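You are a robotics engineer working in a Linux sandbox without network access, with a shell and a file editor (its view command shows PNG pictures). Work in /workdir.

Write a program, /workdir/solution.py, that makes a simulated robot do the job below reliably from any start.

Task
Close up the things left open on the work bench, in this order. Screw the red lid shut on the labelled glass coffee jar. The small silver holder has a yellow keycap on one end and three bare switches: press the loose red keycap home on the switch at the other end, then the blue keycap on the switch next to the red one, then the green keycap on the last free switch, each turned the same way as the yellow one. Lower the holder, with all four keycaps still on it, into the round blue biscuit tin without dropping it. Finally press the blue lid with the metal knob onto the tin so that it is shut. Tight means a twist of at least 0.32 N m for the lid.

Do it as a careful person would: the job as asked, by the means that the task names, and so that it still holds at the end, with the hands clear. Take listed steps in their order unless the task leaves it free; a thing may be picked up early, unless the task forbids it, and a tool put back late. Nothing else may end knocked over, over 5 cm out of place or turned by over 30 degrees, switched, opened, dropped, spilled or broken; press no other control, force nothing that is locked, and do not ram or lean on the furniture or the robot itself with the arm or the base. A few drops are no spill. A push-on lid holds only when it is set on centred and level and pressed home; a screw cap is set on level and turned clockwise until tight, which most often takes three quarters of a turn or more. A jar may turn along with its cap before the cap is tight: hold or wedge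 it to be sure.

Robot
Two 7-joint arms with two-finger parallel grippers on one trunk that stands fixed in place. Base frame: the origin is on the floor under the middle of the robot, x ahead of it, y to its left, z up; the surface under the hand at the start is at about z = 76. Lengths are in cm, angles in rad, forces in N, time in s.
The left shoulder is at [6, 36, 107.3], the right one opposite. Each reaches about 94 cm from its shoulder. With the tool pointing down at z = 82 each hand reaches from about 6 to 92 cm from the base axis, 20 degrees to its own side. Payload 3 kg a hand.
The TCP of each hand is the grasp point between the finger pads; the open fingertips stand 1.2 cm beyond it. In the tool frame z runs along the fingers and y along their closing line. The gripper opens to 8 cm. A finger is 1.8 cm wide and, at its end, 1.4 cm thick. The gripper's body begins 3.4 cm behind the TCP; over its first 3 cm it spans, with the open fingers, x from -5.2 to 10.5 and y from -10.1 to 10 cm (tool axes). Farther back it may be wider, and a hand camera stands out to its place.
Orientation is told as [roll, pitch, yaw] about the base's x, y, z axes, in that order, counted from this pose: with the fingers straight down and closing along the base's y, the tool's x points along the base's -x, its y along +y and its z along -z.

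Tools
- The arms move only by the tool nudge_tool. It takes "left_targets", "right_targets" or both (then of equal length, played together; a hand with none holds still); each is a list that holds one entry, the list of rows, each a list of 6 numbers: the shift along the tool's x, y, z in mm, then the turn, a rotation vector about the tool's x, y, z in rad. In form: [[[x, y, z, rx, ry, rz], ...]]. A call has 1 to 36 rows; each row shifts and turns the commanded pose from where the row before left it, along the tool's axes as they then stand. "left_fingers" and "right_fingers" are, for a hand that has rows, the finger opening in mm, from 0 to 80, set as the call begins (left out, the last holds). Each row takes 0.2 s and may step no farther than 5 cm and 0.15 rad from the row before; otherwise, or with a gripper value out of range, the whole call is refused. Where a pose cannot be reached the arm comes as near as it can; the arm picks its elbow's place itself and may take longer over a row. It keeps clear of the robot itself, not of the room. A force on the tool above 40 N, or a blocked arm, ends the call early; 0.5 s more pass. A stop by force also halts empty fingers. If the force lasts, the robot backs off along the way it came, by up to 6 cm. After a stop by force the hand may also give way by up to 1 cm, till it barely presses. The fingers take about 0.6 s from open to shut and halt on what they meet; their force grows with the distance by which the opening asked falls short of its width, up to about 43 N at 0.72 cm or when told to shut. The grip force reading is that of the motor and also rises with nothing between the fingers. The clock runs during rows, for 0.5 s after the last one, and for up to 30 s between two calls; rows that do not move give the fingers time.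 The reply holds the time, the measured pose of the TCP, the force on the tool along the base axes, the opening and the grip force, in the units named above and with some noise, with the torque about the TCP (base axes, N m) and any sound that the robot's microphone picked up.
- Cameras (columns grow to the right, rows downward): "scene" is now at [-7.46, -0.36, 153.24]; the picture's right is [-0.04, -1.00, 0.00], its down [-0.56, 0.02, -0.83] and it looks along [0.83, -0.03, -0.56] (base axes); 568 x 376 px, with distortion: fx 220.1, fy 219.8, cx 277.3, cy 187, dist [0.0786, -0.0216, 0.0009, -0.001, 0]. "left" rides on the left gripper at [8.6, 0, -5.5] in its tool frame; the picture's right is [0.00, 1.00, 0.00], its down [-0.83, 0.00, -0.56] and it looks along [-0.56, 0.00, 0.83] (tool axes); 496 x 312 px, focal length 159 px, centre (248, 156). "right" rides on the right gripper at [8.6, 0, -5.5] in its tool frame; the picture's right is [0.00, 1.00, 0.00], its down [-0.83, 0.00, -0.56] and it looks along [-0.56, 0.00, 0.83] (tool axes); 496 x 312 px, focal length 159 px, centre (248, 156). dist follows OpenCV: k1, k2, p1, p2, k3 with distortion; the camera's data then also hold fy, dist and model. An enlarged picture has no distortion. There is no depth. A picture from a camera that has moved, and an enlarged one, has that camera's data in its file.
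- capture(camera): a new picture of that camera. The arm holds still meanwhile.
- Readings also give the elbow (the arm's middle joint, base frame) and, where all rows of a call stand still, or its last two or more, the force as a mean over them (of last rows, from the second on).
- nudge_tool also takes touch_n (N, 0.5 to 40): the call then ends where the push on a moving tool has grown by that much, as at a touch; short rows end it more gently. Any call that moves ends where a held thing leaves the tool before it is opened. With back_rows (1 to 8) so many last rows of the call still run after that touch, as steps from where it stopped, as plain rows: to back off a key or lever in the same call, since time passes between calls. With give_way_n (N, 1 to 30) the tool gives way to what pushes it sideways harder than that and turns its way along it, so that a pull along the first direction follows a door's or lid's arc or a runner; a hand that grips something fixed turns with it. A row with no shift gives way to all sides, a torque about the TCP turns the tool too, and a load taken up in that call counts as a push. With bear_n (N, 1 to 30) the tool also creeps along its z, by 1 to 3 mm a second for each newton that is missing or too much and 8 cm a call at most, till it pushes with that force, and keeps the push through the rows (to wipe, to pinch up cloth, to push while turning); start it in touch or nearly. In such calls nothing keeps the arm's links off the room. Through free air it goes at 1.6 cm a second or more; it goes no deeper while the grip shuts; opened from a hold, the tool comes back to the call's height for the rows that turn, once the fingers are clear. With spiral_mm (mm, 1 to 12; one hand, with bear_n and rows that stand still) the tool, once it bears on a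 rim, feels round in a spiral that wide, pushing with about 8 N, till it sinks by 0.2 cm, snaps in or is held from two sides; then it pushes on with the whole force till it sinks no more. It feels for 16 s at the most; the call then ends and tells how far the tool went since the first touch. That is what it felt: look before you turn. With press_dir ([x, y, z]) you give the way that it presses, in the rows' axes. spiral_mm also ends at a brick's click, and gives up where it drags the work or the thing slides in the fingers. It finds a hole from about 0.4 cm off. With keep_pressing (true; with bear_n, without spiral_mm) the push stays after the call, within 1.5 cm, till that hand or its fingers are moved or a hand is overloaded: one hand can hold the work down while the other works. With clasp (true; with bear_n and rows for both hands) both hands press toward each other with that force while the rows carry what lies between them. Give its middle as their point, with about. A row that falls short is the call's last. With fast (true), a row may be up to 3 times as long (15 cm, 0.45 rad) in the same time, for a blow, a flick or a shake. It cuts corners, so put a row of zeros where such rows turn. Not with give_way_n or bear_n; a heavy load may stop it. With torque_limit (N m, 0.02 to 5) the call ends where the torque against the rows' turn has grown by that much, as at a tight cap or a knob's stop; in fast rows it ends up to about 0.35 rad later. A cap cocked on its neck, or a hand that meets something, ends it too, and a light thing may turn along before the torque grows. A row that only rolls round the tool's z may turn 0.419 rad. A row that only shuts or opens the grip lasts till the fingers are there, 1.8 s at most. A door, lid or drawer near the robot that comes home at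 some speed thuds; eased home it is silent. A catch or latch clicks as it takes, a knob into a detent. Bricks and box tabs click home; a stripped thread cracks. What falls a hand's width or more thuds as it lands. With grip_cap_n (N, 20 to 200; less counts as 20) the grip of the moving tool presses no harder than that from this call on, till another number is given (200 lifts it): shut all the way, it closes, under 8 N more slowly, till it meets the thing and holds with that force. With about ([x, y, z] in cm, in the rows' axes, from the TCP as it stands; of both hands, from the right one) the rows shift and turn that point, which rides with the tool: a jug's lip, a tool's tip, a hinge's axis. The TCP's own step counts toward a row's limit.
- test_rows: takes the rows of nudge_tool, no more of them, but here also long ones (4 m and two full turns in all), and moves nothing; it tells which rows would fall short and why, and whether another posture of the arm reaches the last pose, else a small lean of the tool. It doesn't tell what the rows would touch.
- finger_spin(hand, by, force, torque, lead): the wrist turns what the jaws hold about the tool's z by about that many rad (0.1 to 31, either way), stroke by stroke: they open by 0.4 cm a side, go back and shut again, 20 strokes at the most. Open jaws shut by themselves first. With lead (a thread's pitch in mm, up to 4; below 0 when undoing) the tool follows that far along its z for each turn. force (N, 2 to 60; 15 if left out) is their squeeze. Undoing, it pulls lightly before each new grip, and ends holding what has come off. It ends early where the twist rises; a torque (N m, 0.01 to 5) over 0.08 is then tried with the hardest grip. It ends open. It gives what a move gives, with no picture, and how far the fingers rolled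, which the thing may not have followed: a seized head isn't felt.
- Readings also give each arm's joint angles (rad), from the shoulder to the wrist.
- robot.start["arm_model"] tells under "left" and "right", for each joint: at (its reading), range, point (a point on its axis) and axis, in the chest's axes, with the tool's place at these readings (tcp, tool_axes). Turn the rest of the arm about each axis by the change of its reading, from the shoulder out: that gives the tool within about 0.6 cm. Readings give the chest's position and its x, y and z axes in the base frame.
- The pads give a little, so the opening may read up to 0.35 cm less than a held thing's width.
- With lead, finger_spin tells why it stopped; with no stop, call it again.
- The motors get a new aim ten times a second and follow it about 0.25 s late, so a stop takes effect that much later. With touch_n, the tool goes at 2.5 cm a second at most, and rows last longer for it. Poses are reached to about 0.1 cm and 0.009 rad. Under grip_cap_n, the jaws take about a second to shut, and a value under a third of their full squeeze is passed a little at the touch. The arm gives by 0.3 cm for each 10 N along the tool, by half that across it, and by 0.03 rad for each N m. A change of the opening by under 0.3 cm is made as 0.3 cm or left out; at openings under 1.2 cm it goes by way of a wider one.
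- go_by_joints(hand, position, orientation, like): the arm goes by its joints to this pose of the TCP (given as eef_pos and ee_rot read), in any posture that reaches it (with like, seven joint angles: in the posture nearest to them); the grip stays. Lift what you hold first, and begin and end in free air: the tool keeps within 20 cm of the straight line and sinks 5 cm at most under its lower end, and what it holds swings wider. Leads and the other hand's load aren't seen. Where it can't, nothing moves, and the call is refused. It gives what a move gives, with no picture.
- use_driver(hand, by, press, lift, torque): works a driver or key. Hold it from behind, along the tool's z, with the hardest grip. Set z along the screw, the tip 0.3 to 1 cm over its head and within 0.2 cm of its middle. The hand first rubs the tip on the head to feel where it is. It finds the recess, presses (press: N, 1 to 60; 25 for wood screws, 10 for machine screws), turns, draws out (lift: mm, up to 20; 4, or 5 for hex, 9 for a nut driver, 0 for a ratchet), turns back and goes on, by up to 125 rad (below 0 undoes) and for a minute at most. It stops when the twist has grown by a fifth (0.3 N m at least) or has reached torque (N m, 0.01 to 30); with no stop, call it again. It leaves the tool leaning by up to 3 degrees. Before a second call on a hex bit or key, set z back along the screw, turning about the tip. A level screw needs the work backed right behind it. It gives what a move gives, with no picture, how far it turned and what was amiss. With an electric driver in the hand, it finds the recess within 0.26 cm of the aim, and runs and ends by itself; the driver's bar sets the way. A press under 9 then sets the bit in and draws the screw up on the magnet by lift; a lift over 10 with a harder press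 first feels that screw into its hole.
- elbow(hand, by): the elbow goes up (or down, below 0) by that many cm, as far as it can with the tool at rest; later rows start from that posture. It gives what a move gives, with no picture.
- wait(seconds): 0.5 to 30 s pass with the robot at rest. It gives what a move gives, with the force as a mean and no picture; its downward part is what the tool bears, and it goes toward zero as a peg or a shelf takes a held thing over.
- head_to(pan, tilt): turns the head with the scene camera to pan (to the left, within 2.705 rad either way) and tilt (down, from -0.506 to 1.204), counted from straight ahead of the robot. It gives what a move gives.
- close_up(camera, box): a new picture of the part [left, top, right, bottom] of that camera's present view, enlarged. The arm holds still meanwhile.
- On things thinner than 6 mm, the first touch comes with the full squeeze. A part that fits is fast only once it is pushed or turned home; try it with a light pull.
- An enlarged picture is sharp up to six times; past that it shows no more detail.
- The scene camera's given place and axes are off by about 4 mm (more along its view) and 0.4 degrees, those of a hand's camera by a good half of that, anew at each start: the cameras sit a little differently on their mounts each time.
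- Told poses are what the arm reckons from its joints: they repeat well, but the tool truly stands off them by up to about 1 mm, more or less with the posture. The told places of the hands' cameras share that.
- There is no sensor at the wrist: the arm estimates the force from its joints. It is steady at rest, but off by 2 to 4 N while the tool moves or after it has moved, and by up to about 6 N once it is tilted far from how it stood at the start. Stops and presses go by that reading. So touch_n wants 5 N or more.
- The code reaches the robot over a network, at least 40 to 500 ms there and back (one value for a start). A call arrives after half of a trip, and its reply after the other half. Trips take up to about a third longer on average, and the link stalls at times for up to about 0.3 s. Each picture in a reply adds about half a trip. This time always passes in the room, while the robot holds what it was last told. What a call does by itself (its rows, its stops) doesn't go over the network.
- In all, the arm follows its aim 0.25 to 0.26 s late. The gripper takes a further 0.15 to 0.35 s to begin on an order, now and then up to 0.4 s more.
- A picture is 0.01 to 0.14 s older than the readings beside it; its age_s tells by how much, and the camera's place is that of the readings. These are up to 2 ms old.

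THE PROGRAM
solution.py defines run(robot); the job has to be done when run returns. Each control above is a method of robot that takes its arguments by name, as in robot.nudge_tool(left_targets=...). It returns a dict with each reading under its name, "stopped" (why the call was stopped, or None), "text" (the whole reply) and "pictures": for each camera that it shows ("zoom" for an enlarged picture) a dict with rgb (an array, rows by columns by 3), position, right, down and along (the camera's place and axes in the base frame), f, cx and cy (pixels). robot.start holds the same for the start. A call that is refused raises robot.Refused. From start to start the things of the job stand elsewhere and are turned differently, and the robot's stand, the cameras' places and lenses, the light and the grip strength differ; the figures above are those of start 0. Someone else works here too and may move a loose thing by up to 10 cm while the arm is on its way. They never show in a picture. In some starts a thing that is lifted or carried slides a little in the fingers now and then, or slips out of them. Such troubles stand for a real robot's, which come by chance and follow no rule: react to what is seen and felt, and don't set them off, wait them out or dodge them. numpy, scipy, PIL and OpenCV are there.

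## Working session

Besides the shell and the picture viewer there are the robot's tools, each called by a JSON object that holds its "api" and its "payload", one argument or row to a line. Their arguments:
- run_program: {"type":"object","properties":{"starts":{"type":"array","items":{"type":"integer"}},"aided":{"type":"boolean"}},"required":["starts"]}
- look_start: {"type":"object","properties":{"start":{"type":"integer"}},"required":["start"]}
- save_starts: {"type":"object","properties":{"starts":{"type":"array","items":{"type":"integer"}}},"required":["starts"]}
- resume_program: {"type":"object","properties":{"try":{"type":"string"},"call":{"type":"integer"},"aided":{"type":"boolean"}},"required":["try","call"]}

Start 0 reads:
clock: 0.0
left_eef_pos: [45.46, 25.33, 106.51]
left_ee_rot: [0.0, 0.0, 0.0]
left_contact_force: [0.0, 0.0, 0.0]
left_torque: [0.0, 0.0, 0.0]
left_finger_gap: 8.0
left_grasp_force: 0.1
left_joint angles: [0.159, -0.419, 0.099, 2.517, 0.045, 1.042, 0.227]
left_elbow: [0.59, 36.0, 139.5]
right_eef_pos: [57.02, -20.61, 105.99]
right_ee_rot: [0.0, 0.0, -0.002]
right_contact_force: [0.0, 0.0, 0.0]
right_torque: [0.0, 0.0, 0.0]
right_finger_gap: 8.0
right_grasp_force: 0.1
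right_joint angles: [0.187, -0.031, 0.105, 2.136, 0.003, 1.037, 0.291]
right_elbow: [12.9, -33.8, 139.1]
chest position: [-0.01, -0.02, 107.31]
chest axes: [[1.0, -0.0002, 0.0], [0.0002, 1.0, 0.0], [0.0, 0.0, 1.0]]
head pan, tilt: [-0.04, 0.597]
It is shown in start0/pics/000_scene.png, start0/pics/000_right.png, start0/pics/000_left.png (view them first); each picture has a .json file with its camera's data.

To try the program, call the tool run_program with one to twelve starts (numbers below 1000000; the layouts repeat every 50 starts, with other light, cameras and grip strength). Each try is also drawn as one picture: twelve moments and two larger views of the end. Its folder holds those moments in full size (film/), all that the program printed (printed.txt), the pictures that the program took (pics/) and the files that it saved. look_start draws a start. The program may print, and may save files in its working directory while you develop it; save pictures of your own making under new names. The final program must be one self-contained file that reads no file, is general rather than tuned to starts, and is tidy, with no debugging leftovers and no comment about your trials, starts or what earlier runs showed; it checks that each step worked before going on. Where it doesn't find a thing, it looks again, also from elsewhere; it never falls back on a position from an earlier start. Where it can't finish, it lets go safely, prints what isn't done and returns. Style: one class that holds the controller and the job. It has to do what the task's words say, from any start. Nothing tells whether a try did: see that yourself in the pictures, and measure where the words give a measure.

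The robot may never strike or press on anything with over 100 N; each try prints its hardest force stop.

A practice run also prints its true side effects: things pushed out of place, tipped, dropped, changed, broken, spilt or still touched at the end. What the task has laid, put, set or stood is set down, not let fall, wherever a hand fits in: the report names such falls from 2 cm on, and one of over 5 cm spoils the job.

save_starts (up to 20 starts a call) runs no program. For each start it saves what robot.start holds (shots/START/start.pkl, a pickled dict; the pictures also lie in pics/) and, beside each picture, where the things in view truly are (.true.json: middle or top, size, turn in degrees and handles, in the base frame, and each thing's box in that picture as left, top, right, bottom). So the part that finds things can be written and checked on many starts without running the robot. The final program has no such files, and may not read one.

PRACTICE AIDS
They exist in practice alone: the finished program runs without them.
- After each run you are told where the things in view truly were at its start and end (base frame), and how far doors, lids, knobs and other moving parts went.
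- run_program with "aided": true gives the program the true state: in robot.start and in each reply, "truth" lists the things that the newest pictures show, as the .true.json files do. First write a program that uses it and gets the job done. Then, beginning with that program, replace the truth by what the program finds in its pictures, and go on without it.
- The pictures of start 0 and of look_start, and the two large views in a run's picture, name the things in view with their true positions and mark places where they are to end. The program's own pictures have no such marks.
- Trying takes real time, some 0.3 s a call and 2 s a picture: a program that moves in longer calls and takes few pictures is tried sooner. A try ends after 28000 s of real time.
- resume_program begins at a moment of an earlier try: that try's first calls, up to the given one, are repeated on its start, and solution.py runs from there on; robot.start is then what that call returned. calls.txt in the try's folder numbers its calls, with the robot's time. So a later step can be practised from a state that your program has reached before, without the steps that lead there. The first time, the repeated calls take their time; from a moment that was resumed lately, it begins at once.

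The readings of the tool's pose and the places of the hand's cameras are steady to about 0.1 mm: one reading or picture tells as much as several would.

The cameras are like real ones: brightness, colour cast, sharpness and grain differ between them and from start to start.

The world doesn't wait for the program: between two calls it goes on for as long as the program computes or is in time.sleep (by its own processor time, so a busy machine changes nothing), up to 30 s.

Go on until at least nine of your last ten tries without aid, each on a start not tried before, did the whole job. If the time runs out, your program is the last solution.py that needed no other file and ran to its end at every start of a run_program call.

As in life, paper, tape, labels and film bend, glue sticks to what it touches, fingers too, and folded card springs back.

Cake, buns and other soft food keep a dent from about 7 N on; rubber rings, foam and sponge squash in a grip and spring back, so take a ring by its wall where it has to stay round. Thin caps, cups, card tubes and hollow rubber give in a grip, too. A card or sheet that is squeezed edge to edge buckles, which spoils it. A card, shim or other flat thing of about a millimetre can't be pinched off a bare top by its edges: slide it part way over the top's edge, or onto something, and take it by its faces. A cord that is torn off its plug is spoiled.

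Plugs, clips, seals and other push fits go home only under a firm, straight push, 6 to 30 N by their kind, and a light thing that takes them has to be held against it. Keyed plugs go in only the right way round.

```bash
cd /workdir; ls -laR . | head -50; cat start0/pics/*.json; nproc; free -g; python3 -V; python3 -c "import cv2, scipy, numpy; print(cv2.__version__, scipy.__version__, numpy.__version__)"; pip list 2>/dev/null
```

```text
.:
total 16
drwxr-xr-x  4 agent agent 4096 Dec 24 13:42 .
drwxr-xr-x 22 root  root  4096 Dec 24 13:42 ..
drwxr-xr-x  2 agent agent 4096 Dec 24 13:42 pics
drwxr-xr-x  3 agent agent 4096 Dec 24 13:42 start0

./pics:
total 8
drwxr-xr-x 2 agent agent 4096 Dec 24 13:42 .
drwxr-xr-x 4 agent agent 4096 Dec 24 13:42 ..

./start0:
total 12
drwxr-xr-x 3 agent agent 4096 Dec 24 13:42 .
drwxr-xr-x 4 agent agent 4096 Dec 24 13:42 ..
drwxr-xr-x 2 agent agent 4096 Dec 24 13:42 pics

./start0/pics:
total 780
drwxr-xr-x 2 agent agent   4096 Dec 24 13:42 .
drwxr-xr-x 3 agent agent   4096 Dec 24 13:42 ..
-rw-r--r-- 1 agent agent    191 Jan  1  1970 000_left.json
-rw-r--r-- 1 agent agent 231252 Jan  1  1970 000_left.png
-rw-r--r-- 1 agent agent    192 Jan  1  1970 000_right.json
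-rw-r--r-- 1 agent agent 242780 Jan  1  1970 000_right.png
-rw-r--r-- 1 agent agent    275 Jan  1  1970 000_scene.json
-rw-r--r-- 1 agent agent 297293 Jan  1  1970 000_scene.png
{"position": [36.86, 25.4, 112.06], "right": [0.0004, 1.0, 0.0011], "down": [0.8268, -0.0009, 0.5625], "along": [0.5625, 0.0007, -0.8268], "f": 159.3, "cx": 248.0, "cy": 156.0, "age_s": 0.04}{"position": [48.44, -20.62, 111.36], "right": [0.0013, 1.0, 0.0001], "down": [0.8271, -0.001, 0.562], "along": [0.562, -0.0006, -0.8271], "f": 159.3, "cx": 248.0, "cy": 156.0, "age_s": 0.037}{"position": [-7.46, -0.36, 153.24], "right": [-0.0396, -0.9992, 0.0], "down": [-0.5622, 0.0223, -0.8267], "along": [0.8261, -0.0328, -0.5626], "f": 220.1, "cx": 277.3, "cy": 187.0, "fy": 219.8, "dist": [0.0786, -0.0216, 0.0009, -0.001, 0], "model": "radial", "age_s": 0.016}2
               total        used        free      shared  buff/cache   available
Mem:               3           0           3           0           0           3
Swap:              0           0           0
Python 3.13.15
4.12.0 1.16.1 2.3.5
```

View /workdir/start0/pics/000_scene.png

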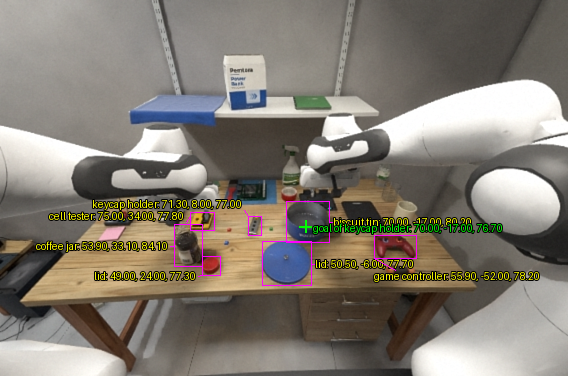

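View /workdir/start0/pics/000_right.png

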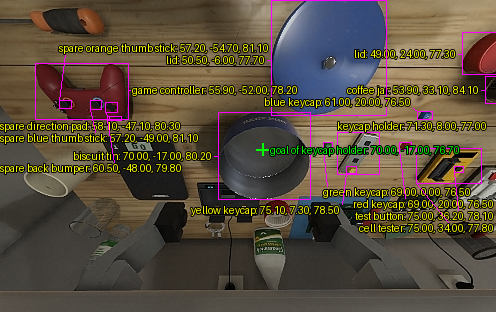

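View /workdir/start0/pics/000_left.png

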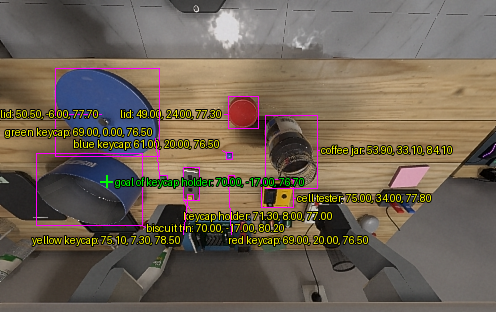

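{"api": "save_starts", "payload": {
  "starts": [0,1,2,3,4,5,6,7,8,9,10,11,12,13,14,15,16,17,18,19]
}}

```text
shots/0: start.pkl, pics/000_scene.true.json, pics/000_right.true.json, pics/000_left.true.json
shots/1: start.pkl, pics/000_scene.true.json, pics/000_right.true.json, pics/000_left.true.json
shots/2: start.pkl, pics/000_scene.true.json, pics/000_right.true.json, pics/000_left.true.json
shots/3: start.pkl, pics/000_scene.true.json, pics/000_right.true.json, pics/000_left.true.json
shots/4: start.pkl, pics/000_scene.true.json, pics/000_right.true.json, pics/000_left.true.json
shots/5: start.pkl, pics/000_scene.true.json, pics/000_right.true.json, pics/000_left.true.json
shots/6: start.pkl, pics/000_scene.true.json, pics/000_right.true.json, pics/000_left.true.json
shots/7: start.pkl, pics/000_scene.true.json, pics/000_right.true.json, pics/000_left.true.json
shots/8: start.pkl, pics/000_scene.true.json, pics/000_right.true.json, pics/000_left.true.json
shots/9: start.pkl, pics/000_scene.true.json, pics/000_right.true.json, pics/000_left.true.json
shots/10: start.pkl, pics/000_scene.true.json, pics/000_right.true.json, pics/000_left.true.json
shots/11: start.pkl, pics/000_scene.true.json, pics/000_right.true.json, pics/000_left.true.json
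shots/12: start.pkl, pics/000_scene.true.json, pics/000_right.true.json, pics/000_left.true.json
shots/13: start.pkl, pics/000_scene.true.json, pics/000_right.true.json, pics/000_left.true.json
shots/14: start.pkl, pics/000_scene.true.json, pics/000_right.true.json, pics/000_left.true.json
shots/15: start.pkl, pics/000_scene.true.json, pics/000_right.true.json, pics/000_left.true.json
shots/16: start.pkl, pics/000_scene.true.json, pics/000_right.true.json, pics/000_left.true.json
shots/17: start.pkl, pics/000_scene.true.json, pics/000_right.true.json, pics/000_left.true.json
shots/18: start.pkl, pics/000_scene.true.json, pics/000_right.true.json, pics/000_left.true.json
shots/19: start.pkl, pics/000_scene.true.json, pics/000_right.true.json, pics/000_left.true.json
```

```bash
cd /workdir; ls shots/0 shots/0/pics; cat shots/0/pics/000_right.true.json; echo; cat shots/0/pics/000_scene.true.json; python3 -c "
import pickle
s=pickle.load(open('shots/0/start.pkl','rb'))
for k,v in s.items():
    if k=='pictures':
        for c,p in v.items():
            print(c,{a:(b if a!='rgb' else b.shape) for a,b in p.items()})
    else: print(k,repr(v))
"
```

```text
shots/0:
pics
start.pkl

shots/0/pics:
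000_left.json
000_left.png
000_left.true.json
000_right.json
000_right.png
000_right.true.json
000_scene.json
000_scene.png
000_scene.true.json
{"time_s": 0.0, "things": [{"name": "coffee jar", "centre": [53.9, 33.1, 84.1], "size": [8.0, 8.0, 16.3], "yaw": 173.0, "tilt": 0, "foot_top_z": [76.0, 92.3], "box": [485, 76, 496, 103]}, {"name": "keycap holder", "centre": [71.3, 8.0, 77.0], "size": [12.0, 4.2, 2.0], "yaw": -10.0, "tilt": 0, "foot_top_z": [76.0, 77.9], "box": [337, 132, 379, 174]}, {"name": "biscuit tin", "centre": [70.0, -17.0, 80.2], "size": [19.6, 19.6, 8.5], "yaw": -90.0, "tilt": 0, "foot_top_z": [76.0, 84.5], "box": [218, 112, 310, 199]}, {"name": "lid", "centre": [49.0, 24.0, 77.3], "size": [6.6, 6.5, 2.6], "yaw": -90.0, "tilt": 0, "foot_top_z": [76.0, 78.6], "box": [462, 32, 496, 74]}, {"name": "lid", "centre": [50.5, -6.0, 77.7], "size": [20.2, 20.2, 3.4], "yaw": -90.0, "tilt": 0, "foot_top_z": [76.0, 79.4], "handles": [[50.5, -6.0, 78.9]], "box": [271, 0, 386, 115]}, {"name": "blue keycap", "centre": [61.0, 20.0, 76.5], "size": [1.7, 1.7, 1.0], "yaw": 0.0, "tilt": 0, "foot_top_z": [76.0, 76.9], "box": [417, 111, 432, 119]}, {"name": "spare direction pad", "centre": [58.1, -47.1, 80.3], "handles": [[58.1, -47.1, 80.5]], "moves": "slides", "axis": [0.0, 0.0, -1.0], "now": -0.0, "shut_open": [0.0, 0.2], "box": [105, 102, 117, 112]}, {"name": "spare blue thumb stick", "centre": [57.2, -49.0, 81.1], "handles": [[57.2, -49.0, 81.4]], "moves": "turns", "axis": [0.0, 1.0, 0.0], "pivot": [57.2, -49.0, 79.4], "now": 0.0, "shut_open": [0.0, 22.0], "box": [90, 100, 101, 109]}, {"name": "green keycap", "centre": [69.0, 0.0, 76.5], "size": [1.7, 1.7, 1.0], "yaw": 0.0, "tilt": 0, "foot_top_z": [76.0, 76.9], "box": [323, 142, 332, 149]}, {"name": "spare back bumper", "centre":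 [60.5, -48.0, 79.8], "handles": [[60.9, -48.0, 79.8]], "moves": "slides", "axis": [-1.0, 0.0, 0.0], "now": -0.0, "shut_open": [0.0, 0.1], "box": [107, 116, 121, 120]}, {"name": "red keycap", "centre": [69.0, 20.0, 76.5], "size": [1.7, 1.7, 1.0], "yaw": 0.0, "tilt": 0, "foot_top_z": [76.0, 76.9], "box": [399, 142, 411, 149]}, {"name": "game controller", "centre": [55.9, -52.0, 78.2], "size": [15.5, 10.0, 4.3], "yaw": -90.0, "tilt": 0, "foot_top_z": [76.0, 80.3], "box": [35, 63, 128, 119]}, {"name": "spare orange thumb stick", "centre": [57.2, -54.7, 81.1], "handles": [[57.2, -54.7, 81.4]], "moves": "turns", "axis": [0.0, 1.0, 0.0], "pivot": [57.2, -54.7, 79.4], "now": 0.0, "shut_open": [0.0, 22.0], "box": [59, 100, 71, 108]}, {"name": "test button", "centre": [75.0, 36.2, 78.1], "handles": [[75.0, 36.2, 78.4]], "moves": "slides", "axis": [0.0, 0.0, -1.0], "now": -0.0, "shut_open": [0.0, 0.2], "box": [454, 166, 463, 172]}, {"name": "cell tester", "centre": [75.0, 34.0, 77.8], "size": [9.0, 11.0, 3.7], "yaw": -90.0, "tilt": 0, "foot_top_z": [76.0, 79.7], "box": [416, 148, 481, 183]}, {"name": "yellow keycap", "centre": [75.1, 7.3, 78.5], "size": [1.7, 1.7, 1.0], "yaw": -10.0, "tilt": 0, "foot_top_z": [78.0, 78.9], "box": [346, 166, 356, 173]}]}
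{"time_s": 0.0, "things": [{"name": "coffee jar", "centre": [53.9, 33.1, 84.1], "size": [8.0, 8.0, 16.3], "yaw": 173.0, "tilt": 0, "foot_top_z": [76.0, 92.3], "box": [174, 224, 202, 266]}, {"name": "keycap holder", "centre": [71.3, 8.0, 77.0], "size": [12.0, 4.2, 2.0], "yaw": -10.0, "tilt": 0, "foot_top_z": [76.0, 77.9], "box": [248, 216, 261, 235]}, {"name": "biscuit tin", "centre": [70.0, -17.0, 80.2], "size": [19.6, 19.6, 8.5], "yaw": -90.0, "tilt": 0, "foot_top_z": [76.0, 84.5], "box": [286, 201, 329, 242]}, {"name": "lid", "centre": [49.0, 24.0, 77.3], "size": [6.6, 6.5, 2.6], "yaw": -90.0, "tilt": 0, "foot_top_z": [76.0, 78.6], "box": [202, 256, 220, 275]}, {"name": "lid", "centre": [50.5, -6.0, 77.7], "size": [20.2, 20.2, 3.4], "yaw": -90.0, "tilt": 0, "foot_top_z": [76.0, 79.4], "handles": [[50.5, -6.0, 78.9]], "box": [262, 241, 311, 285]}, {"name": "blue keycap", "centre": [61.0, 20.0, 76.5], "size": [1.7, 1.7, 1.0], "yaw": 0.0, "tilt": 0, "foot_top_z": [76.0, 76.9]}, {"name": "spare direction pad", "centre": [58.1, -47.1, 80.3], "handles": [[58.1, -47.1, 80.5]], "moves": "slides", "axis": [0.0, 0.0, -1.0], "now": -0.0, "shut_open": [0.0, 0.2]}, {"name": "spare blue thumb stick", "centre": [57.2, -49.0, 81.1], "handles": [[57.2, -49.0, 81.4]], "moves": "turns", "axis": [0.0, 1.0, 0.0], "pivot": [57.2, -49.0, 79.4], "now": 0.0, "shut_open": [0.0, 22.0]}, {"name": "green keycap", "centre": [69.0, 0.0, 76.5], "size": [1.7, 1.7, 1.0], "yaw": 0.0, "tilt": 0, "foot_top_z": [76.0, 76.9]}, {"name": "spare back bumper", "centre": [60.5, -48.0, 79.8], "handles": [[60.9, -48.0, 79.8]], "moves": "slides", "axis": [-1.0, 0.0, 0.0], "now": -0.0, "shut_open": [0.0, 0.1]}, {"name": "red keycap", "centre": [69.0, 20.0, 76.5], "size": [1.7, 1.7, 1.0], "yaw": 0.0, "tilt": 0, "foot_top_z":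 [76.0, 76.9]}, {"name": "game controller", "centre": [55.9, -52.0, 78.2], "size": [15.5, 10.0, 4.3], "yaw": -90.0, "tilt": 0, "foot_top_z": [76.0, 80.3], "box": [374, 235, 416, 258]}, {"name": "spare orange thumb stick", "centre": [57.2, -54.7, 81.1], "handles": [[57.2, -54.7, 81.4]], "moves": "turns", "axis": [0.0, 1.0, 0.0], "pivot": [57.2, -54.7, 79.4], "now": 0.0, "shut_open": [0.0, 22.0]}, {"name": "test button", "centre": [75.0, 36.2, 78.1], "handles": [[75.0, 36.2, 78.4]], "moves": "slides", "axis": [0.0, 0.0, -1.0], "now": -0.0, "shut_open": [0.0, 0.2]}, {"name": "cell tester", "centre": [75.0, 34.0, 77.8], "size": [9.0, 11.0, 3.7], "yaw": -90.0, "tilt": 0, "foot_top_z": [76.0, 79.7], "box": [190, 212, 214, 230]}, {"name": "yellow keycap", "centre": [75.1, 7.3, 78.5], "size": [1.7, 1.7, 1.0], "yaw": -10.0, "tilt": 0, "foot_top_z": [78.0, 78.9]}]}stopped None
text 'clock: 0.0\nleft_eef_pos: [45.46, 25.33, 106.51]\nleft_ee_rot: [0.0, 0.0, 0.0]\nleft_contact_force: [0.0, 0.0, 0.0]\nleft_torque: [0.0, 0.0, 0.0]\nleft_finger_gap: 8.0\nleft_grasp_force: 0.1\nleft_joint angles: [0.159, -0.419, 0.099, 2.517, 0.045, 1.042, 0.227]\nleft_elbow: [0.59, 36.0, 139.5]\nright_eef_pos: [57.02, -20.61, 105.99]\nright_ee_rot: [0.0, 0.0, -0.002]\nright_contact_force: [0.0, 0.0, 0.0]\nright_torque: [0.0, 0.0, 0.0]\nright_finger_gap: 8.0\nright_grasp_force: 0.1\nright_joint angles: [0.187, -0.031, 0.105, 2.136, 0.003, 1.037, 0.291]\nright_elbow: [12.9, -33.8, 139.1]\nchest position: [-0.01, -0.02, 107.31]\nchest axes: [[1.0, -0.0002, 0.0], [0.0002, 1.0, 0.0], [0.0, 0.0, 1.0]]\nhead pan, tilt: [-0.04, 0.597]'
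clock 0.0
left_eef_pos [45.46, 25.33, 106.51]
left_ee_rot [0.0, 0.0, 0.0]
left_contact_force [0.0, 0.0, 0.0]
left_torque [0.0, 0.0, 0.0]
left_finger_gap 8.0
left_grasp_force 0.1
left_joint angles [0.159, -0.419, 0.099, 2.517, 0.045, 1.042, 0.227]
left_elbow [0.59, 36.0, 139.5]
right_eef_pos [57.02, -20.61, 105.99]
right_ee_rot [0.0, 0.0, -0.002]
right_contact_force [0.0, 0.0, 0.0]
right_torque [0.0, 0.0, 0.0]
right_finger_gap 8.0
right_grasp_force 0.1
right_joint angles [0.187, -0.031, 0.105, 2.136, 0.003, 1.037, 0.291]
right_elbow [12.9, -33.8, 139.1]
chest position [-0.01, -0.02, 107.31]
chest axes [[1.0, -0.0002, 0.0], [0.0002, 1.0, 0.0], [0.0, 0.0, 1.0]]
head pan, tilt [-0.04, 0.597]
scene {'position': array([ -7.46,  -0.36, 153.24]), 'right': array([-0.0396, -0.9992,  0.    ]), 'down': array([-0.5622,  0.0223, -0.8267]), 'along': array([ 0.8261, -0.0328, -0.5626]), 'f': 220.1, 'cx': 277.3, 'cy': 187.0, 'fy': 219.8, 'dist': array([ 0.0786, -0.0216,  0.0009, -0.001 ,  0.    ]), 'model': 'radial', 'age_s': 0.016, 'rgb': (376, 568, 3)}
right {'position': array([ 48.44, -20.62, 111.36]), 'right': array([1.3e-03, 1.0e+00, 1.0e-04]), 'down': array([ 0.8271, -0.001 ,  0.562 ]), 'along': array([ 5.620e-01, -6.000e-04, -8.271e-01]), 'f': 159.3, 'cx': 248.0, 'cy': 156.0, 'age_s': 0.037, 'rgb': (312, 496, 3)}
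left {'position': array([ 36.86,  25.4 , 112.06]), 'right': array([4.0e-04, 1.0e+00, 1.1e-03]), 'down': array([ 0.8268, -0.0009,  0.5625]), 'along': array([ 5.625e-01,  7.000e-04, -8.268e-01]), 'f': 159.3, 'cx': 248.0, 'cy': 156.0, 'age_s': 0.04, 'rgb': (312, 496, 3)}
arm_model {'left': {'at': [0.15917, -0.41801, 0.09931, 2.51746, 0.04573, 1.04126, 0.22707], 'range': [[-2.86234, 2.86234], [-1.72788, 1.72788], [-2.86234, 2.86234], [0.10472, 3.03687], [-2.86234, 2.86234], [-0.57596, 3.12414], [-3.64774, 2.07694]], 'point': [[6.0, 36.0, 0.0], [6.0, 36.0, 0.0], [-6.67, 38.03, 28.88], [0.61, 36.04, 32.21], [36.87, 27.29, 19.91], [36.87, 27.29, 19.91], [45.44, 25.32, 9.21]], 'axis': [[0.0, 0.0, -1.0], [0.1586, 0.9874, 0.0], [0.4008, -0.0644, -0.9139], [0.2473, 0.9681, 0.0403], [-0.8408, 0.1937, 0.5055], [0.225, 0.9744, 0.0008], [0.0002, -0.0008, 1.0]], 'slides': [False, False, False, False, False, False, False], 'tcp': [45.44, 25.32, -0.79], 'tool_axes': [[-1.0, -0.0001, 0.0002], [-0.0001, 1.0, 0.0008], [-0.0002, 0.0008, -1.0]]}, 'right': {'at': [0.18727, -0.03089, 0.10507, 2.13576, 0.00384, 1.03725, 0.29095], 'range': [[-2.86234, 2.86234], [-1.72788, 1.72788], [-2.86234, 2.86234], [0.10472, 3.03687], [-2.86234, 2.86234], [-0.57596, 3.12414], [-3.64774, 2.07694]], 'point': [[6.0, -36.0, 0.0], [6.0, -36.0, 0.0], [5.04, -36.18, 31.58], [12.94, -33.8, 31.84], [48.62, -23.11, 19.38], [48.62, -23.11, 19.38], [57.04, -20.59, 8.68]], 'axis': [[0.0, 0.0, 1.0], [-0.1861, 0.9825, 0.0], [-0.0304, -0.0057, 0.9995], [-0.2882, 0.9576, -0.0032], [0.8246, 0.2464, -0.5092], [-0.2863, 0.9581, 0.0001], [-0.0007, -0.0001, -1.0]], 'slides': [False, False, False, False, False, False, False], 'tcp': [57.03, -20.59, -1.32], 'tool_axes': [[-1.0, 0.0007, 0.0007], [0.0007, 1.0, -0.0001], [-0.0007, -0.0001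, -1.0]]}}
```

{"api": "save_starts", "payload": {
  "starts": [20,21,22,23,24,25,26,27,28,29]
}}

```text
shots/20: start.pkl, pics/000_scene.true.json, pics/000_right.true.json, pics/000_left.true.json
shots/21: start.pkl, pics/000_scene.true.json, pics/000_right.true.json, pics/000_left.true.json
shots/22: start.pkl, pics/000_scene.true.json, pics/000_right.true.json, pics/000_left.true.json
shots/23: start.pkl, pics/000_scene.true.json, pics/000_right.true.json, pics/000_left.true.json
shots/24: start.pkl, pics/000_scene.true.json, pics/000_right.true.json, pics/000_left.true.json
shots/25: start.pkl, pics/000_scene.true.json, pics/000_right.true.json, pics/000_left.true.json
shots/26: start.pkl, pics/000_scene.true.json, pics/000_right.true.json, pics/000_left.true.json
shots/27: start.pkl, pics/000_scene.true.json, pics/000_right.true.json, pics/000_left.true.json
shots/28: start.pkl, pics/000_scene.true.json, pics/000_right.true.json, pics/000_left.true.json
shots/29: start.pkl, pics/000_scene.true.json, pics/000_right.true.json, pics/000_left.true.json
```

```bash
cd /workdir; cat > tr.py <<'E'
import json,glob,pickle,sys
def truth(s):
    out={}
    for c in ['scene','left','right']:
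        for t in json.load(open(f'shots/{s}/pics/000_{c}.true.json'))['things']:
            n=t['name']
            if n=='lid': n='lid_red' if t['size'][0]<12 else 'lid_blue'
            out.setdefault(n,t)
    return out
if __name__=='__main__':
  for s in range(30):
    T=truth(s); st=pickle.load(open(f'shots/{s}/start.pkl','rb'))
    print('---',s,st['left_eef_pos'],st['right_eef_pos'],st['chest position'],st['head pan, tilt'])
    for n in ['coffee jar','lid_red','biscuit tin','lid_blue','keycap holder','yellow keycap','red keycap','blue keycap','green keycap']:
        t=T.get(n)
        print('   ',n, t and (t['centre'],t['size'],t['yaw']))
    print('    other',[(n,t['centre']) for n,t in T.items() if 'size' in t and n not in ['coffee jar','lid_red','biscuit tin','lid_blue','keycap holder','yellow keycap','red keycap','blue keycap','green keycap']])
E
python3 tr.py | head -170
```

```text
--- 0 [45.46, 25.33, 106.51] [57.02, -20.61, 105.99] [-0.01, -0.02, 107.31] [-0.04, 0.597]
    coffee jar ([53.9, 33.1, 84.1], [8.0, 8.0, 16.3], 173.0)
    lid_red ([49.0, 24.0, 77.3], [6.6, 6.5, 2.6], -90.0)
    biscuit tin ([70.0, -17.0, 80.2], [19.6, 19.6, 8.5], -90.0)
    lid_blue ([50.5, -6.0, 77.7], [20.2, 20.2, 3.4], -90.0)
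    keycap holder ([71.3, 8.0, 77.0], [12.0, 4.2, 2.0], -10.0)
    yellow keycap ([75.1, 7.3, 78.5], [1.7, 1.7, 1.0], -10.0)
    red keycap ([69.0, 20.0, 76.5], [1.7, 1.7, 1.0], 0.0)
    blue keycap ([61.0, 20.0, 76.5], [1.7, 1.7, 1.0], 0.0)
    green keycap ([69.0, 0.0, 76.5], [1.7, 1.7, 1.0], 0.0)
    other [('game controller', [55.9, -52.0, 78.2]), ('cell tester', [75.0, 34.0, 77.8])]
--- 1 [50.49, 33.36, 108.76] [56.66, -17.62, 112.26] [-0.01, -0.01, 107.3] [0.11, 0.881]
    coffee jar ([54.3, 52.3, 84.1], [8.0, 8.0, 16.3], -140.0)
    lid_red ([49.0, 24.0, 77.3], [6.6, 6.5, 2.6], -90.0)
    biscuit tin ([70.0, -17.0, 80.2], [19.6, 19.6, 8.5], -90.0)
    lid_blue ([50.5, -6.0, 77.7], [20.2, 20.2, 3.4], -90.0)
    keycap holder ([68.3, 6.3, 77.0], [12.0, 4.2, 2.0], -161.0)
    yellow keycap ([64.6, 5.0, 78.5], [1.7, 1.7, 1.0], -161.0)
    red keycap ([69.0, 20.0, 76.5], [1.7, 1.7, 1.0], 0.0)
    blue keycap ([61.0, 20.0, 76.5], [1.7, 1.7, 1.0], 0.0)
    green keycap ([69.0, 0.0, 76.5], [1.7, 1.7, 1.0], 0.0)
    other [('cell tester', [75.0, 34.0, 77.8])]
--- 2 [50.08, 31.05, 108.52] [59.3, -20.02, 113.96] [0.0, -0.01, 107.3] [0.14, 0.574]
    coffee jar ([55.0, 48.7, 84.1], [8.0, 8.0, 16.3], 70.0)
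    lid_red ([49.0, 24.0, 77.3], [6.6, 6.5, 2.6], -90.0)
    biscuit tin ([70.0, -17.0, 80.2], [19.6, 19.6, 8.5], -90.0)
    lid_blue ([50.5, -6.0, 77.7], [20.2, 20.2, 3.4], -90.0)
    keycap holder ([67.5, 8.6, 77.0], [12.0, 4.2, 2.0], -169.0)
    yellow keycap ([63.7, 7.9, 78.5], [1.7, 1.7, 1.0], -169.0)
    red keycap ([69.0, 20.0, 76.5], [1.7, 1.7, 1.0], 0.0)
    blue keycap ([61.0, 20.0, 76.5], [1.7, 1.7, 1.0], 0.0)
    green keycap ([69.0, 0.0, 76.5], [1.7, 1.7, 1.0], 0.0)
    other [('cell tester', [75.0, 34.0, 77.8]), ('notebook', [98.8, -19.1, 127.6])]
--- 3 [53.82, 24.29, 107.79] [51.46, -17.81, 114.05] [-0.0, -0.01, 107.3] [0.038, 0.641]
    coffee jar ([58.9, 44.8, 84.1], [8.0, 8.0, 16.3], 124.0)
    lid_red ([49.0, 19.0, 77.3], [6.6, 6.5, 2.6], -90.0)
    biscuit tin ([70.0, -22.0, 80.2], [19.6, 19.6, 8.5], -90.0)
    lid_blue ([50.5, -11.0, 77.7], [20.2, 20.2, 3.4], -90.0)
    keycap holder ([68.9, 6.1, 77.0], [12.0, 4.2, 2.0], -127.0)
    yellow keycap ([66.5, 3.0, 78.5], [1.7, 1.7, 1.0], -127.0)
    red keycap ([69.0, 15.0, 76.5], [1.7, 1.7, 1.0], 0.0)
    blue keycap ([61.0, 15.0, 76.5], [1.7, 1.7, 1.0], 0.0)
    green keycap ([69.0, -5.0, 76.5], [1.7, 1.7, 1.0], 0.0)
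    other [('cell tester', [75.0, 29.0, 77.8])]
--- 4 [61.61, 29.34, 109.71] [64.8, -13.82, 116.27] [0.01, 0.0, 107.31] [0.147, 0.836]
    coffee jar ([53.6, 48.9, 84.1], [8.0, 8.0, 16.3], 24.0)
    lid_red ([49.0, 24.0, 77.3], [6.6, 6.5, 2.6], -90.0)
    biscuit tin ([70.0, -17.0, 80.2], [19.6, 19.6, 8.5], -90.0)
    lid_blue ([50.5, -6.0, 77.7], [20.2, 20.2, 3.4], -90.0)
    keycap holder ([71.9, 6.4, 77.0], [12.0, 4.2, 2.0], -166.0)
    yellow keycap ([68.1, 5.4, 78.5], [1.7, 1.7, 1.0], -166.0)
    red keycap ([69.0, 20.0, 76.5], [1.7, 1.7, 1.0], 0.0)
    blue keycap ([61.0, 20.0, 76.5], [1.7, 1.7, 1.0], 0.0)
    green keycap ([69.0, 0.0, 76.5], [1.7, 1.7, 1.0], 0.0)
    other [('cell tester', [75.0, 34.0, 77.8]), ('cell charger', [82.0, 50.0, 78.1]), ('rechargeable cell', [91.2, 33.9, 76.9])]
--- 5 [52.69, 27.83, 106.92] [60.54, -20.15, 106.81] [0.01, 0.01, 107.31] [0.12, 0.737]
    coffee jar ([55.4, 28.8, 84.1], [8.0, 8.0, 16.3], 157.0)
    lid_red ([44.0, 24.0, 77.3], [6.6, 6.5, 2.6], -90.0)
    biscuit tin ([65.0, -17.0, 80.2], [19.6, 19.6, 8.5], -90.0)
    lid_blue ([45.5, -6.0, 77.7], [20.2, 20.2, 3.4], -90.0)
    keycap holder ([63.9, 9.9, 77.0], [12.0, 4.2, 2.0], 173.0)
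    yellow keycap ([60.0, 10.4, 78.5], [1.7, 1.7, 1.0], 173.0)
    red keycap ([64.0, 20.0, 76.5], [1.7, 1.7, 1.0], 0.0)
    blue keycap ([56.0, 20.0, 76.5], [1.7, 1.7, 1.0], 0.0)
    green keycap ([64.0, 0.0, 76.5], [1.7, 1.7, 1.0], 0.0)
    other [('cell tester', [70.0, 34.0, 77.8]), ('controller dock', [84.0, -26.0, 78.1]), ('notebook', [93.8, -19.1, 127.6])]
--- 6 [58.43, 19.54, 115.42] [52.38, -19.98, 109.97] [0.0, -0.01, 107.3] [-0.077, 0.866]
    coffee jar ([48.4, 26.8, 84.1], [8.0, 8.0, 16.3], 121.0)
    lid_red ([49.0, 14.0, 77.3], [6.6, 6.5, 2.6], -90.0)
    biscuit tin ([70.0, -27.0, 80.2], [19.6, 19.6, 8.5], -90.0)
    lid_blue ([50.5, -16.0, 77.7], [20.2, 20.2, 3.4], -90.0)
    keycap holder ([72.1, -1.0, 77.0], [12.0, 4.2, 2.0], 27.0)
    yellow keycap ([75.6, 0.7, 78.5], [1.7, 1.7, 1.0], 27.0)
    red keycap ([69.0, 10.0, 76.5], [1.7, 1.7, 1.0], 0.0)
    blue keycap ([61.0, 10.0, 76.5], [1.7, 1.7, 1.0], 0.0)
    green keycap ([69.0, -10.0, 76.5], [1.7, 1.7, 1.0], 0.0)
    other [('cell tester', [75.0, 24.0, 77.8])]
--- 7 [54.51, 18.92, 110.88] [62.6, -28.72, 106.78] [0.01, 0.01, 107.28] [-0.007, 0.717]
    coffee jar ([47.5, 34.6, 84.1], [8.0, 8.0, 16.3], -177.0)
    lid_red ([49.0, 19.0, 77.3], [6.6, 6.5, 2.6], -90.0)
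    biscuit tin ([70.0, -22.0, 80.2], [19.6, 19.6, 8.5], -90.0)
    lid_blue ([50.5, -11.0, 77.7], [20.2, 20.2, 3.4], -90.0)
    keycap holder ([64.6, 8.1, 77.0], [12.0, 4.2, 2.0], 27.0)
    yellow keycap ([68.1, 9.9, 78.5], [1.7, 1.7, 1.0], 27.0)
    red keycap ([69.0, 15.0, 76.5], [1.7, 1.7, 1.0], 0.0)
    blue keycap ([61.0, 15.0, 76.5], [1.7, 1.7, 1.0], 0.0)
    green keycap ([69.0, -5.0, 76.5], [1.7, 1.7, 1.0], 0.0)
    other [('controller dock', [89.0, -31.0, 78.1]), ('game controller', [55.9, -57.0, 78.2]), ('kitchen scale', [77.0, -52.0, 76.9])]
--- 8 [64.05, 27.56, 110.81] [61.19, -26.15, 112.34] [-0.02, 0.01, 107.32] [0.031, 0.714]
    coffee jar ([40.8, 29.8, 84.1], [8.0, 8.0, 16.3], 144.0)
    lid_red ([44.0, 19.0, 77.3], [6.6, 6.5, 2.6], -90.0)
    biscuit tin ([65.0, -22.0, 80.2], [19.6, 19.6, 8.5], -90.0)
    lid_blue None
    keycap holder ([67.0, 7.9, 77.0], [12.0, 4.2, 2.0], -157.0)
    yellow keycap ([63.4, 6.3, 78.5], [1.7, 1.7, 1.0], -157.0)
    red keycap ([64.0, 15.0, 76.5], [1.7, 1.7, 1.0], 0.0)
    blue keycap ([56.0, 15.0, 76.5], [1.7, 1.7, 1.0], 0.0)
    green keycap None
    other [('cell tester', [70.0, 29.0, 77.8]), ('notebook', [93.8, -24.1, 127.6]), ('cell charger', [77.0, 45.0, 78.1]), ('rechargeable cell', [86.2, 28.9, 76.9])]
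--- 9 [51.28, 22.97, 108.36] [60.48, -25.37, 114.12] [0.0, -0.03, 107.31] [-0.024, 0.902]
    coffee jar ([63.4, 38.5, 84.1], [8.0, 8.0, 16.3], 48.0)
    lid_red ([49.0, 14.0, 77.3], [6.6, 6.5, 2.6], -90.0)
    biscuit tin ([70.0, -27.0, 80.2], [19.6, 19.6, 8.5], -90.0)
    lid_blue ([50.5, -16.0, 77.7], [20.2, 20.2, 3.4], -90.0)
    keycap holder ([69.1, 3.8, 77.0], [12.0, 4.2, 2.0], 20.0)
    yellow keycap ([72.8, 5.1, 78.5], [1.7, 1.7, 1.0], 20.0)
    red keycap ([69.0, 10.0, 76.5], [1.7, 1.7, 1.0], 0.0)
    blue keycap ([61.0, 10.0, 76.5], [1.7, 1.7, 1.0], 0.0)
    green keycap ([69.0, -10.0, 76.5], [1.7, 1.7, 1.0], 0.0)
    other [('cell tester', [75.0, 24.0, 77.8])]
--- 10 [59.57, 34.93, 114.94] [52.89, -20.24, 111.88] [-0.0, -0.01, 107.32] [0.339, 0.876]
    coffee jar ([56.2, 50.8, 84.1], [8.0, 8.0, 16.3], 13.0)
    lid_red ([54.0, 24.0, 77.3], [6.6, 6.5, 2.6], -90.0)
    biscuit tin ([75.0, -17.0, 80.2], [19.6, 19.6, 8.5], -90.0)
    lid_blue ([55.5, -6.0, 77.7], [20.2, 20.2, 3.4], -90.0)
    keycap holder ([78.6, 6.4, 77.0], [12.0, 4.2, 2.0], -8.0)
    yellow keycap None
    red keycap ([74.0, 20.0, 76.5], [1.7, 1.7, 1.0], 0.0)
    blue keycap ([66.0, 20.0, 76.5], [1.7, 1.7, 1.0], 0.0)
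    green keycap None
    other [('cell tester', [80.0, 34.0, 77.8])]
--- 11 [53.07, 22.35, 110.63] [53.22, -25.48, 116.57] [-0.01, 0.0, 107.27] [-0.129, 0.901]
    coffee jar ([78.0, 17.3, 84.1], [8.0, 8.0, 16.3], 147.0)
    lid_red ([49.0, 19.0, 77.3], [6.6, 6.5, 2.6], -90.0)
    biscuit tin ([70.0, -22.0, 80.2], [19.6, 19.6, 8.5], -90.0)
    lid_blue ([50.5, -11.0, 77.7], [20.2, 20.2, 3.4], -90.0)
    keycap holder ([75.4, 0.4, 77.0], [12.0, 4.2, 2.0], -12.0)
    yellow keycap None
    red keycap ([69.0, 15.0, 76.5], [1.7, 1.7, 1.0], 0.0)
    blue keycap ([61.0, 15.0, 76.5], [1.7, 1.7, 1.0], 0.0)
    green keycap None
    other [('cell tester', [75.0, 29.0, 77.8])]
--- 12 [53.63, 22.85, 115.7] [51.63, -31.45, 111.27] [-0.01, 0.02, 107.29] [-0.168, 0.74]
    coffee jar ([57.5, 27.9, 84.1], [8.0, 8.0, 16.3], 160.0)
    lid_red ([44.0, 14.0, 77.3], [6.6, 6.5, 2.6], -90.0)
    biscuit tin ([65.0, -27.0, 80.2], [19.6, 19.6, 8.5], -90.0)
    lid_blue ([45.5, -16.0, 77.7], [20.2, 20.2, 3.4], -90.0)
    keycap holder ([66.8, 3.3, 77.0], [12.0, 4.2, 2.0], -5.0)
    yellow keycap None
    red keycap ([64.0, 10.0, 76.5], [1.7, 1.7, 1.0], 0.0)
    blue keycap ([56.0, 10.0, 76.5], [1.7, 1.7, 1.0], 0.0)
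    green keycap ([64.0, -10.0, 76.5], [1.7, 1.7, 1.0], 0.0)
    other [('cell tester', [70.0, 24.0, 77.8]), ('game controller', [50.9, -62.0, 78.2])]
--- 13 [51.66, 25.22, 111.45] [66.33, -21.98, 114.39] [0.0, -0.0, 107.31] [0.195, 0.73]
    coffee jar ([46.0, 35.8, 84.1], [8.0, 8.0, 16.3], -40.0)
    lid_red ([49.0, 24.0, 77.3], [6.6, 6.5, 2.6], -90.0)
    biscuit tin ([70.0, -17.0, 80.2], [19.6, 19.6, 8.5], -90.0)
    lid_blue ([50.5, -6.0, 77.7], [20.2, 20.2, 3.4], -90.0)
    keycap holder ([69.6, 11.9, 77.0], [12.0, 4.2, 2.0], -139.0)
    yellow keycap ([66.7, 9.3, 78.5], [1.7, 1.7, 1.0], -139.0)
    red keycap ([69.0, 20.0, 76.5], [1.7, 1.7, 1.0], 0.0)
    blue keycap ([61.0, 20.0, 76.5], [1.7, 1.7, 1.0], 0.0)
    green keycap ([69.0, 0.0, 76.5], [1.7, 1.7, 1.0], 0.0)
    other [('notebook', [98.8, -19.1, 127.6]), ('cell tester', [75.0, 34.0, 77.8]), ('controller dock', [89.0, -26.0, 78.1])]
--- 14 [59.03, 25.37, 107.3] [57.81, -16.84, 112.75] [-0.02, -0.01, 107.3] [-0.18, 0.82]
    coffee jar ([78.8, 21.4, 84.1], [8.0, 8.0, 16.3], 106.0)
    lid_red ([49.0, 24.0, 77.3], [6.6, 6.5, 2.6], -90.0)
    biscuit tin ([70.0, -17.0, 80.2], [19.6, 19.6, 8.5], -90.0)
    lid_blue ([50.5, -6.0, 77.7], [20.2, 20.2, 3.4], -90.0)
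    keycap holder ([71.7, 7.4, 77.0], [12.0, 4.2, 2.0], -153.0)
    yellow keycap ([68.2, 5.6, 78.5], [1.7, 1.7, 1.0], -153.0)
    red keycap ([69.0, 20.0, 76.5], [1.7, 1.7, 1.0], 0.0)
    blue keycap ([61.0, 20.0, 76.5], [1.7, 1.7, 1.0], 0.0)
    green keycap ([69.0, 0.0, 76.5], [1.7, 1.7, 1.0], 0.0)
    other [('cell tester', [75.0, 34.0, 77.8]), ('notebook', [98.8, -19.1, 127.6]), ('rechargeable cell', [91.6, 31.0, 76.9])]
--- 15 [50.69, 18.07, 115.72] [59.62, -33.1, 112.45] [0.0, -0.0, 107.3] [-0.229, 0.709]
    coffee jar ([58.5, 22.2, 84.1], [8.0, 8.0, 16.3], 102.0)
    lid_red ([49.0, 19.0, 77.3], [6.6, 6.5, 2.6], -90.0)
    biscuit tin ([70.0, -22.0, 80.2], [19.6, 19.6, 8.5], -90.0)
    lid_blue ([50.5, -11.0, 77.7], [20.2, 20.2, 3.4], -90.0)
```

```bash
cd /workdir; python3 -c "
from tr import *
import numpy as np
for s in range(30):
    T=truth(s)
    g=lambda n: T.get(n)
    tin=np.array(g('biscuit tin')['centre']) if g('biscuit tin') else np.array(g('lid_red')['centre'])+[21,-41,0]
    o=tin[:2]-[70,-17]
    print(s,'off',o.round(1),'jar',(np.array(g('coffee jar')['centre'][:2])-o).round(1) if g('coffee jar') else None,'holder',(np.array(g('keycap holder')['centre'][:2])-o).round(1) if g('keycap holder') else None,g('keycap holder') and g('keycap holder')['yaw'], 'lid',g('lid_red') and (np.array(g('lid_red')['centre'][:2])-o), [ (n[:1],g(n)['yaw'],(np.array(g(n)['centre'][:2])-o).tolist()) for n in ['red keycap','blue keycap','green keycap'] if g(n)])
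"
python3 -c "
from PIL import Image
W=Image.new('RGB',(568*3,376*3))
for i in range(9):
    W.paste(Image.open(f'/workdir/shots/{i+1}/pics/000_scene.png'),(568*(i%3),376*(i//3)))
W.save('/tmp/m.png')"
```

```text
0 off [0. 0.] jar [53.9 33.1] holder [71.3  8. ] -10.0 lid [49. 24.] [('r', 0.0, [69.0, 20.0]), ('b', 0.0, [61.0, 20.0]), ('g', 0.0, [69.0, 0.0])]
1 off [0. 0.] jar [54.3 52.3] holder [68.3  6.3] -161.0 lid [49. 24.] [('r', 0.0, [69.0, 20.0]), ('b', 0.0, [61.0, 20.0]), ('g', 0.0, [69.0, 0.0])]
2 off [0. 0.] jar [55.  48.7] holder [67.5  8.6] -169.0 lid [49. 24.] [('r', 0.0, [69.0, 20.0]), ('b', 0.0, [61.0, 20.0]), ('g', 0.0, [69.0, 0.0])]
3 off [ 0. -5.] jar [58.9 49.8] holder [68.9 11.1] -127.0 lid [49. 24.] [('r', 0.0, [69.0, 20.0]), ('b', 0.0, [61.0, 20.0]), ('g', 0.0, [69.0, 0.0])]
4 off [0. 0.] jar [53.6 48.9] holder [71.9  6.4] -166.0 lid [49. 24.] [('r', 0.0, [69.0, 20.0]), ('b', 0.0, [61.0, 20.0]), ('g', 0.0, [69.0, 0.0])]
5 off [-5.  0.] jar [60.4 28.8] holder [68.9  9.9] 173.0 lid [49. 24.] [('r', 0.0, [69.0, 20.0]), ('b', 0.0, [61.0, 20.0]), ('g', 0.0, [69.0, 0.0])]
6 off [  0. -10.] jar [48.4 36.8] holder [72.1  9. ] 27.0 lid [49. 24.] [('r', 0.0, [69.0, 20.0]), ('b', 0.0, [61.0, 20.0]), ('g', 0.0, [69.0, 0.0])]
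7 off [ 0. -5.] jar [47.5 39.6] holder [64.6 13.1] 27.0 lid [49. 24.] [('r', 0.0, [69.0, 20.0]), ('b', 0.0, [61.0, 20.0]), ('g', 0.0, [69.0, 0.0])]
8 off [-5. -5.] jar [45.8 34.8] holder [72.  12.9] -157.0 lid [49. 24.] [('r', 0.0, [69.0, 20.0]), ('b', 0.0, [61.0, 20.0])]
9 off [  0. -10.] jar [63.4 48.5] holder [69.1 13.8] 20.0 lid [49. 24.] [('r', 0.0, [69.0, 20.0]), ('b', 0.0, [61.0, 20.0]), ('g', 0.0, [69.0, 0.0])]
10 off [5. 0.] jar [51.2 50.8] holder [73.6  6.4] -8.0 lid [49. 24.] [('r', 0.0, [69.0, 20.0]), ('b', 0.0, [61.0, 20.0])]
11 off [ 0. -5.] jar [78.  22.3] holder [75.4  5.4] -12.0 lid [49. 24.] [('r', 0.0, [69.0, 20.0]), ('b', 0.0, [61.0, 20.0])]
12 off [ -5. -10.] jar [62.5 37.9] holder [71.8 13.3] -5.0 lid [49. 24.] [('r', 0.0, [69.0, 20.0]), ('b', 0.0, [61.0, 20.0]), ('g', 0.0, [69.0, 0.0])]
13 off [0. 0.] jar [46.  35.8] holder [69.6 11.9] -139.0 lid [49. 24.] [('r', 0.0, [69.0, 20.0]), ('b', 0.0, [61.0, 20.0]), ('g', 0.0, [69.0, 0.0])]
14 off [0. 0.] jar [78.8 21.4] holder [71.7  7.4] -153.0 lid [49. 24.] [('r', 0.0, [69.0, 20.0]), ('b', 0.0, [61.0, 20.0]), ('g', 0.0, [69.0, 0.0])]
15 off [ 0. -5.] jar [58.5 27.2] holder [72.9  7.5] -7.0 lid [49. 24.] [('r', 0.0, [69.0, 20.0]), ('b', 0.0, [61.0, 20.0])]
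16 off [ -5. -10.] jar [55.7 51.5] holder [74.5 18.3] -98.0 lid [49. 24.] [('r', 0.0, [69.0, 20.0]), ('b', 0.0, [61.0, 20.0]), ('g', 0.0, [69.0, 0.0])]
17 off [  5. -10.] jar [63.7 47.6] holder [71.1 11.4] -113.0 lid [49. 24.] [('r', 0.0, [69.0, 20.0]), ('b', 0.0, [61.0, 20.0]), ('g', 0.0, [69.0, 0.0])]
18 off [-5. -5.] jar [45.3 34.4] holder [73.8  2.3] -86.0 lid [49. 24.] [('r', 0.0, [69.0, 20.0]), ('b', 0.0, [61.0, 20.0]), ('g', 0.0, [69.0, 0.0])]
19 off [ 0. -5.] jar [58.5 35.6] holder [68.8 12.3] 15.0 lid [49. 24.] [('r', 0.0, [69.0, 20.0]), ('b', 0.0, [61.0, 20.0]), ('g', 0.0, [69.0, 0.0])]
20 off [0. 0.] jar [55.9 42.8] holder [65.4 12. ] 14.0 lid [49. 24.] [('r', 0.0, [69.0, 20.0]), ('b', 0.0, [61.0, 20.0]), ('g', 0.0, [69.0, 0.0])]
21 off [  5. -10.] jar [43.7 39.1] holder [74.4  8.8] 57.0 lid [49. 24.] [('r', 0.0, [69.0, 20.0]), ('b', 0.0, [61.0, 20.0])]
22 off [0. 0.] jar [50.2 37.9] holder [71.4  7.4] 6.0 lid [49. 24.] [('r', 0.0, [69.0, 20.0]), ('b', 0.0, [61.0, 20.0]), ('g', 0.0, [69.0, 0.0])]
23 off [0. 0.] jar [66.5 46.8] holder [74.5 10.5] 157.0 lid [49. 24.] [('r', 0.0, [69.0, 20.0]), ('b', 0.0, [61.0, 20.0]), ('g', 0.0, [69.0, 0.0])]
24 off [ 0. -5.] jar [51.1 42. ] holder [63.9  9.6] 15.0 lid [49. 24.] [('r', 0.0, [69.0, 20.0]), ('b', 0.0, [61.0, 20.0]), ('g', 0.0, [69.0, 0.0])]
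25 off [5. 0.] jar [44.5 40.3] holder [71.9  6.9] -28.0 lid [49. 24.] [('b', 0.0, [61.0, 20.0])]
26 off [ 0. -5.] jar [59.5 50.5] holder [69.   8.3] -41.0 lid [49. 24.] [('r', 0.0, [69.0, 20.0]), ('b', 0.0, [61.0, 20.0]), ('g', 0.0, [69.0, 0.0])]
27 off [-5.  0.] jar [58.6 49.8] holder [73.   9.3] 171.0 lid [49. 24.] [('r', 0.0, [69.0, 20.0]), ('b', 0.0, [61.0, 20.0]), ('g', 0.0, [69.0, 0.0])]
28 off [  0. -10.] jar [57.8 35.5] holder [74.1 14.1] -167.0 lid [49. 24.] [('r', 0.0, [69.0, 20.0]), ('b', 0.0, [61.0, 20.0]), ('g', 0.0, [69.0, 0.0])]
29 off [ 0. -5.] jar [43.8 44. ] holder [69.  10.3] -45.0 lid [49. 24.] [('r', 0.0, [69.0, 20.0]), ('b', 0.0, [61.0, 20.0]), ('g', 0.0, [69.0, 0.0])]
```

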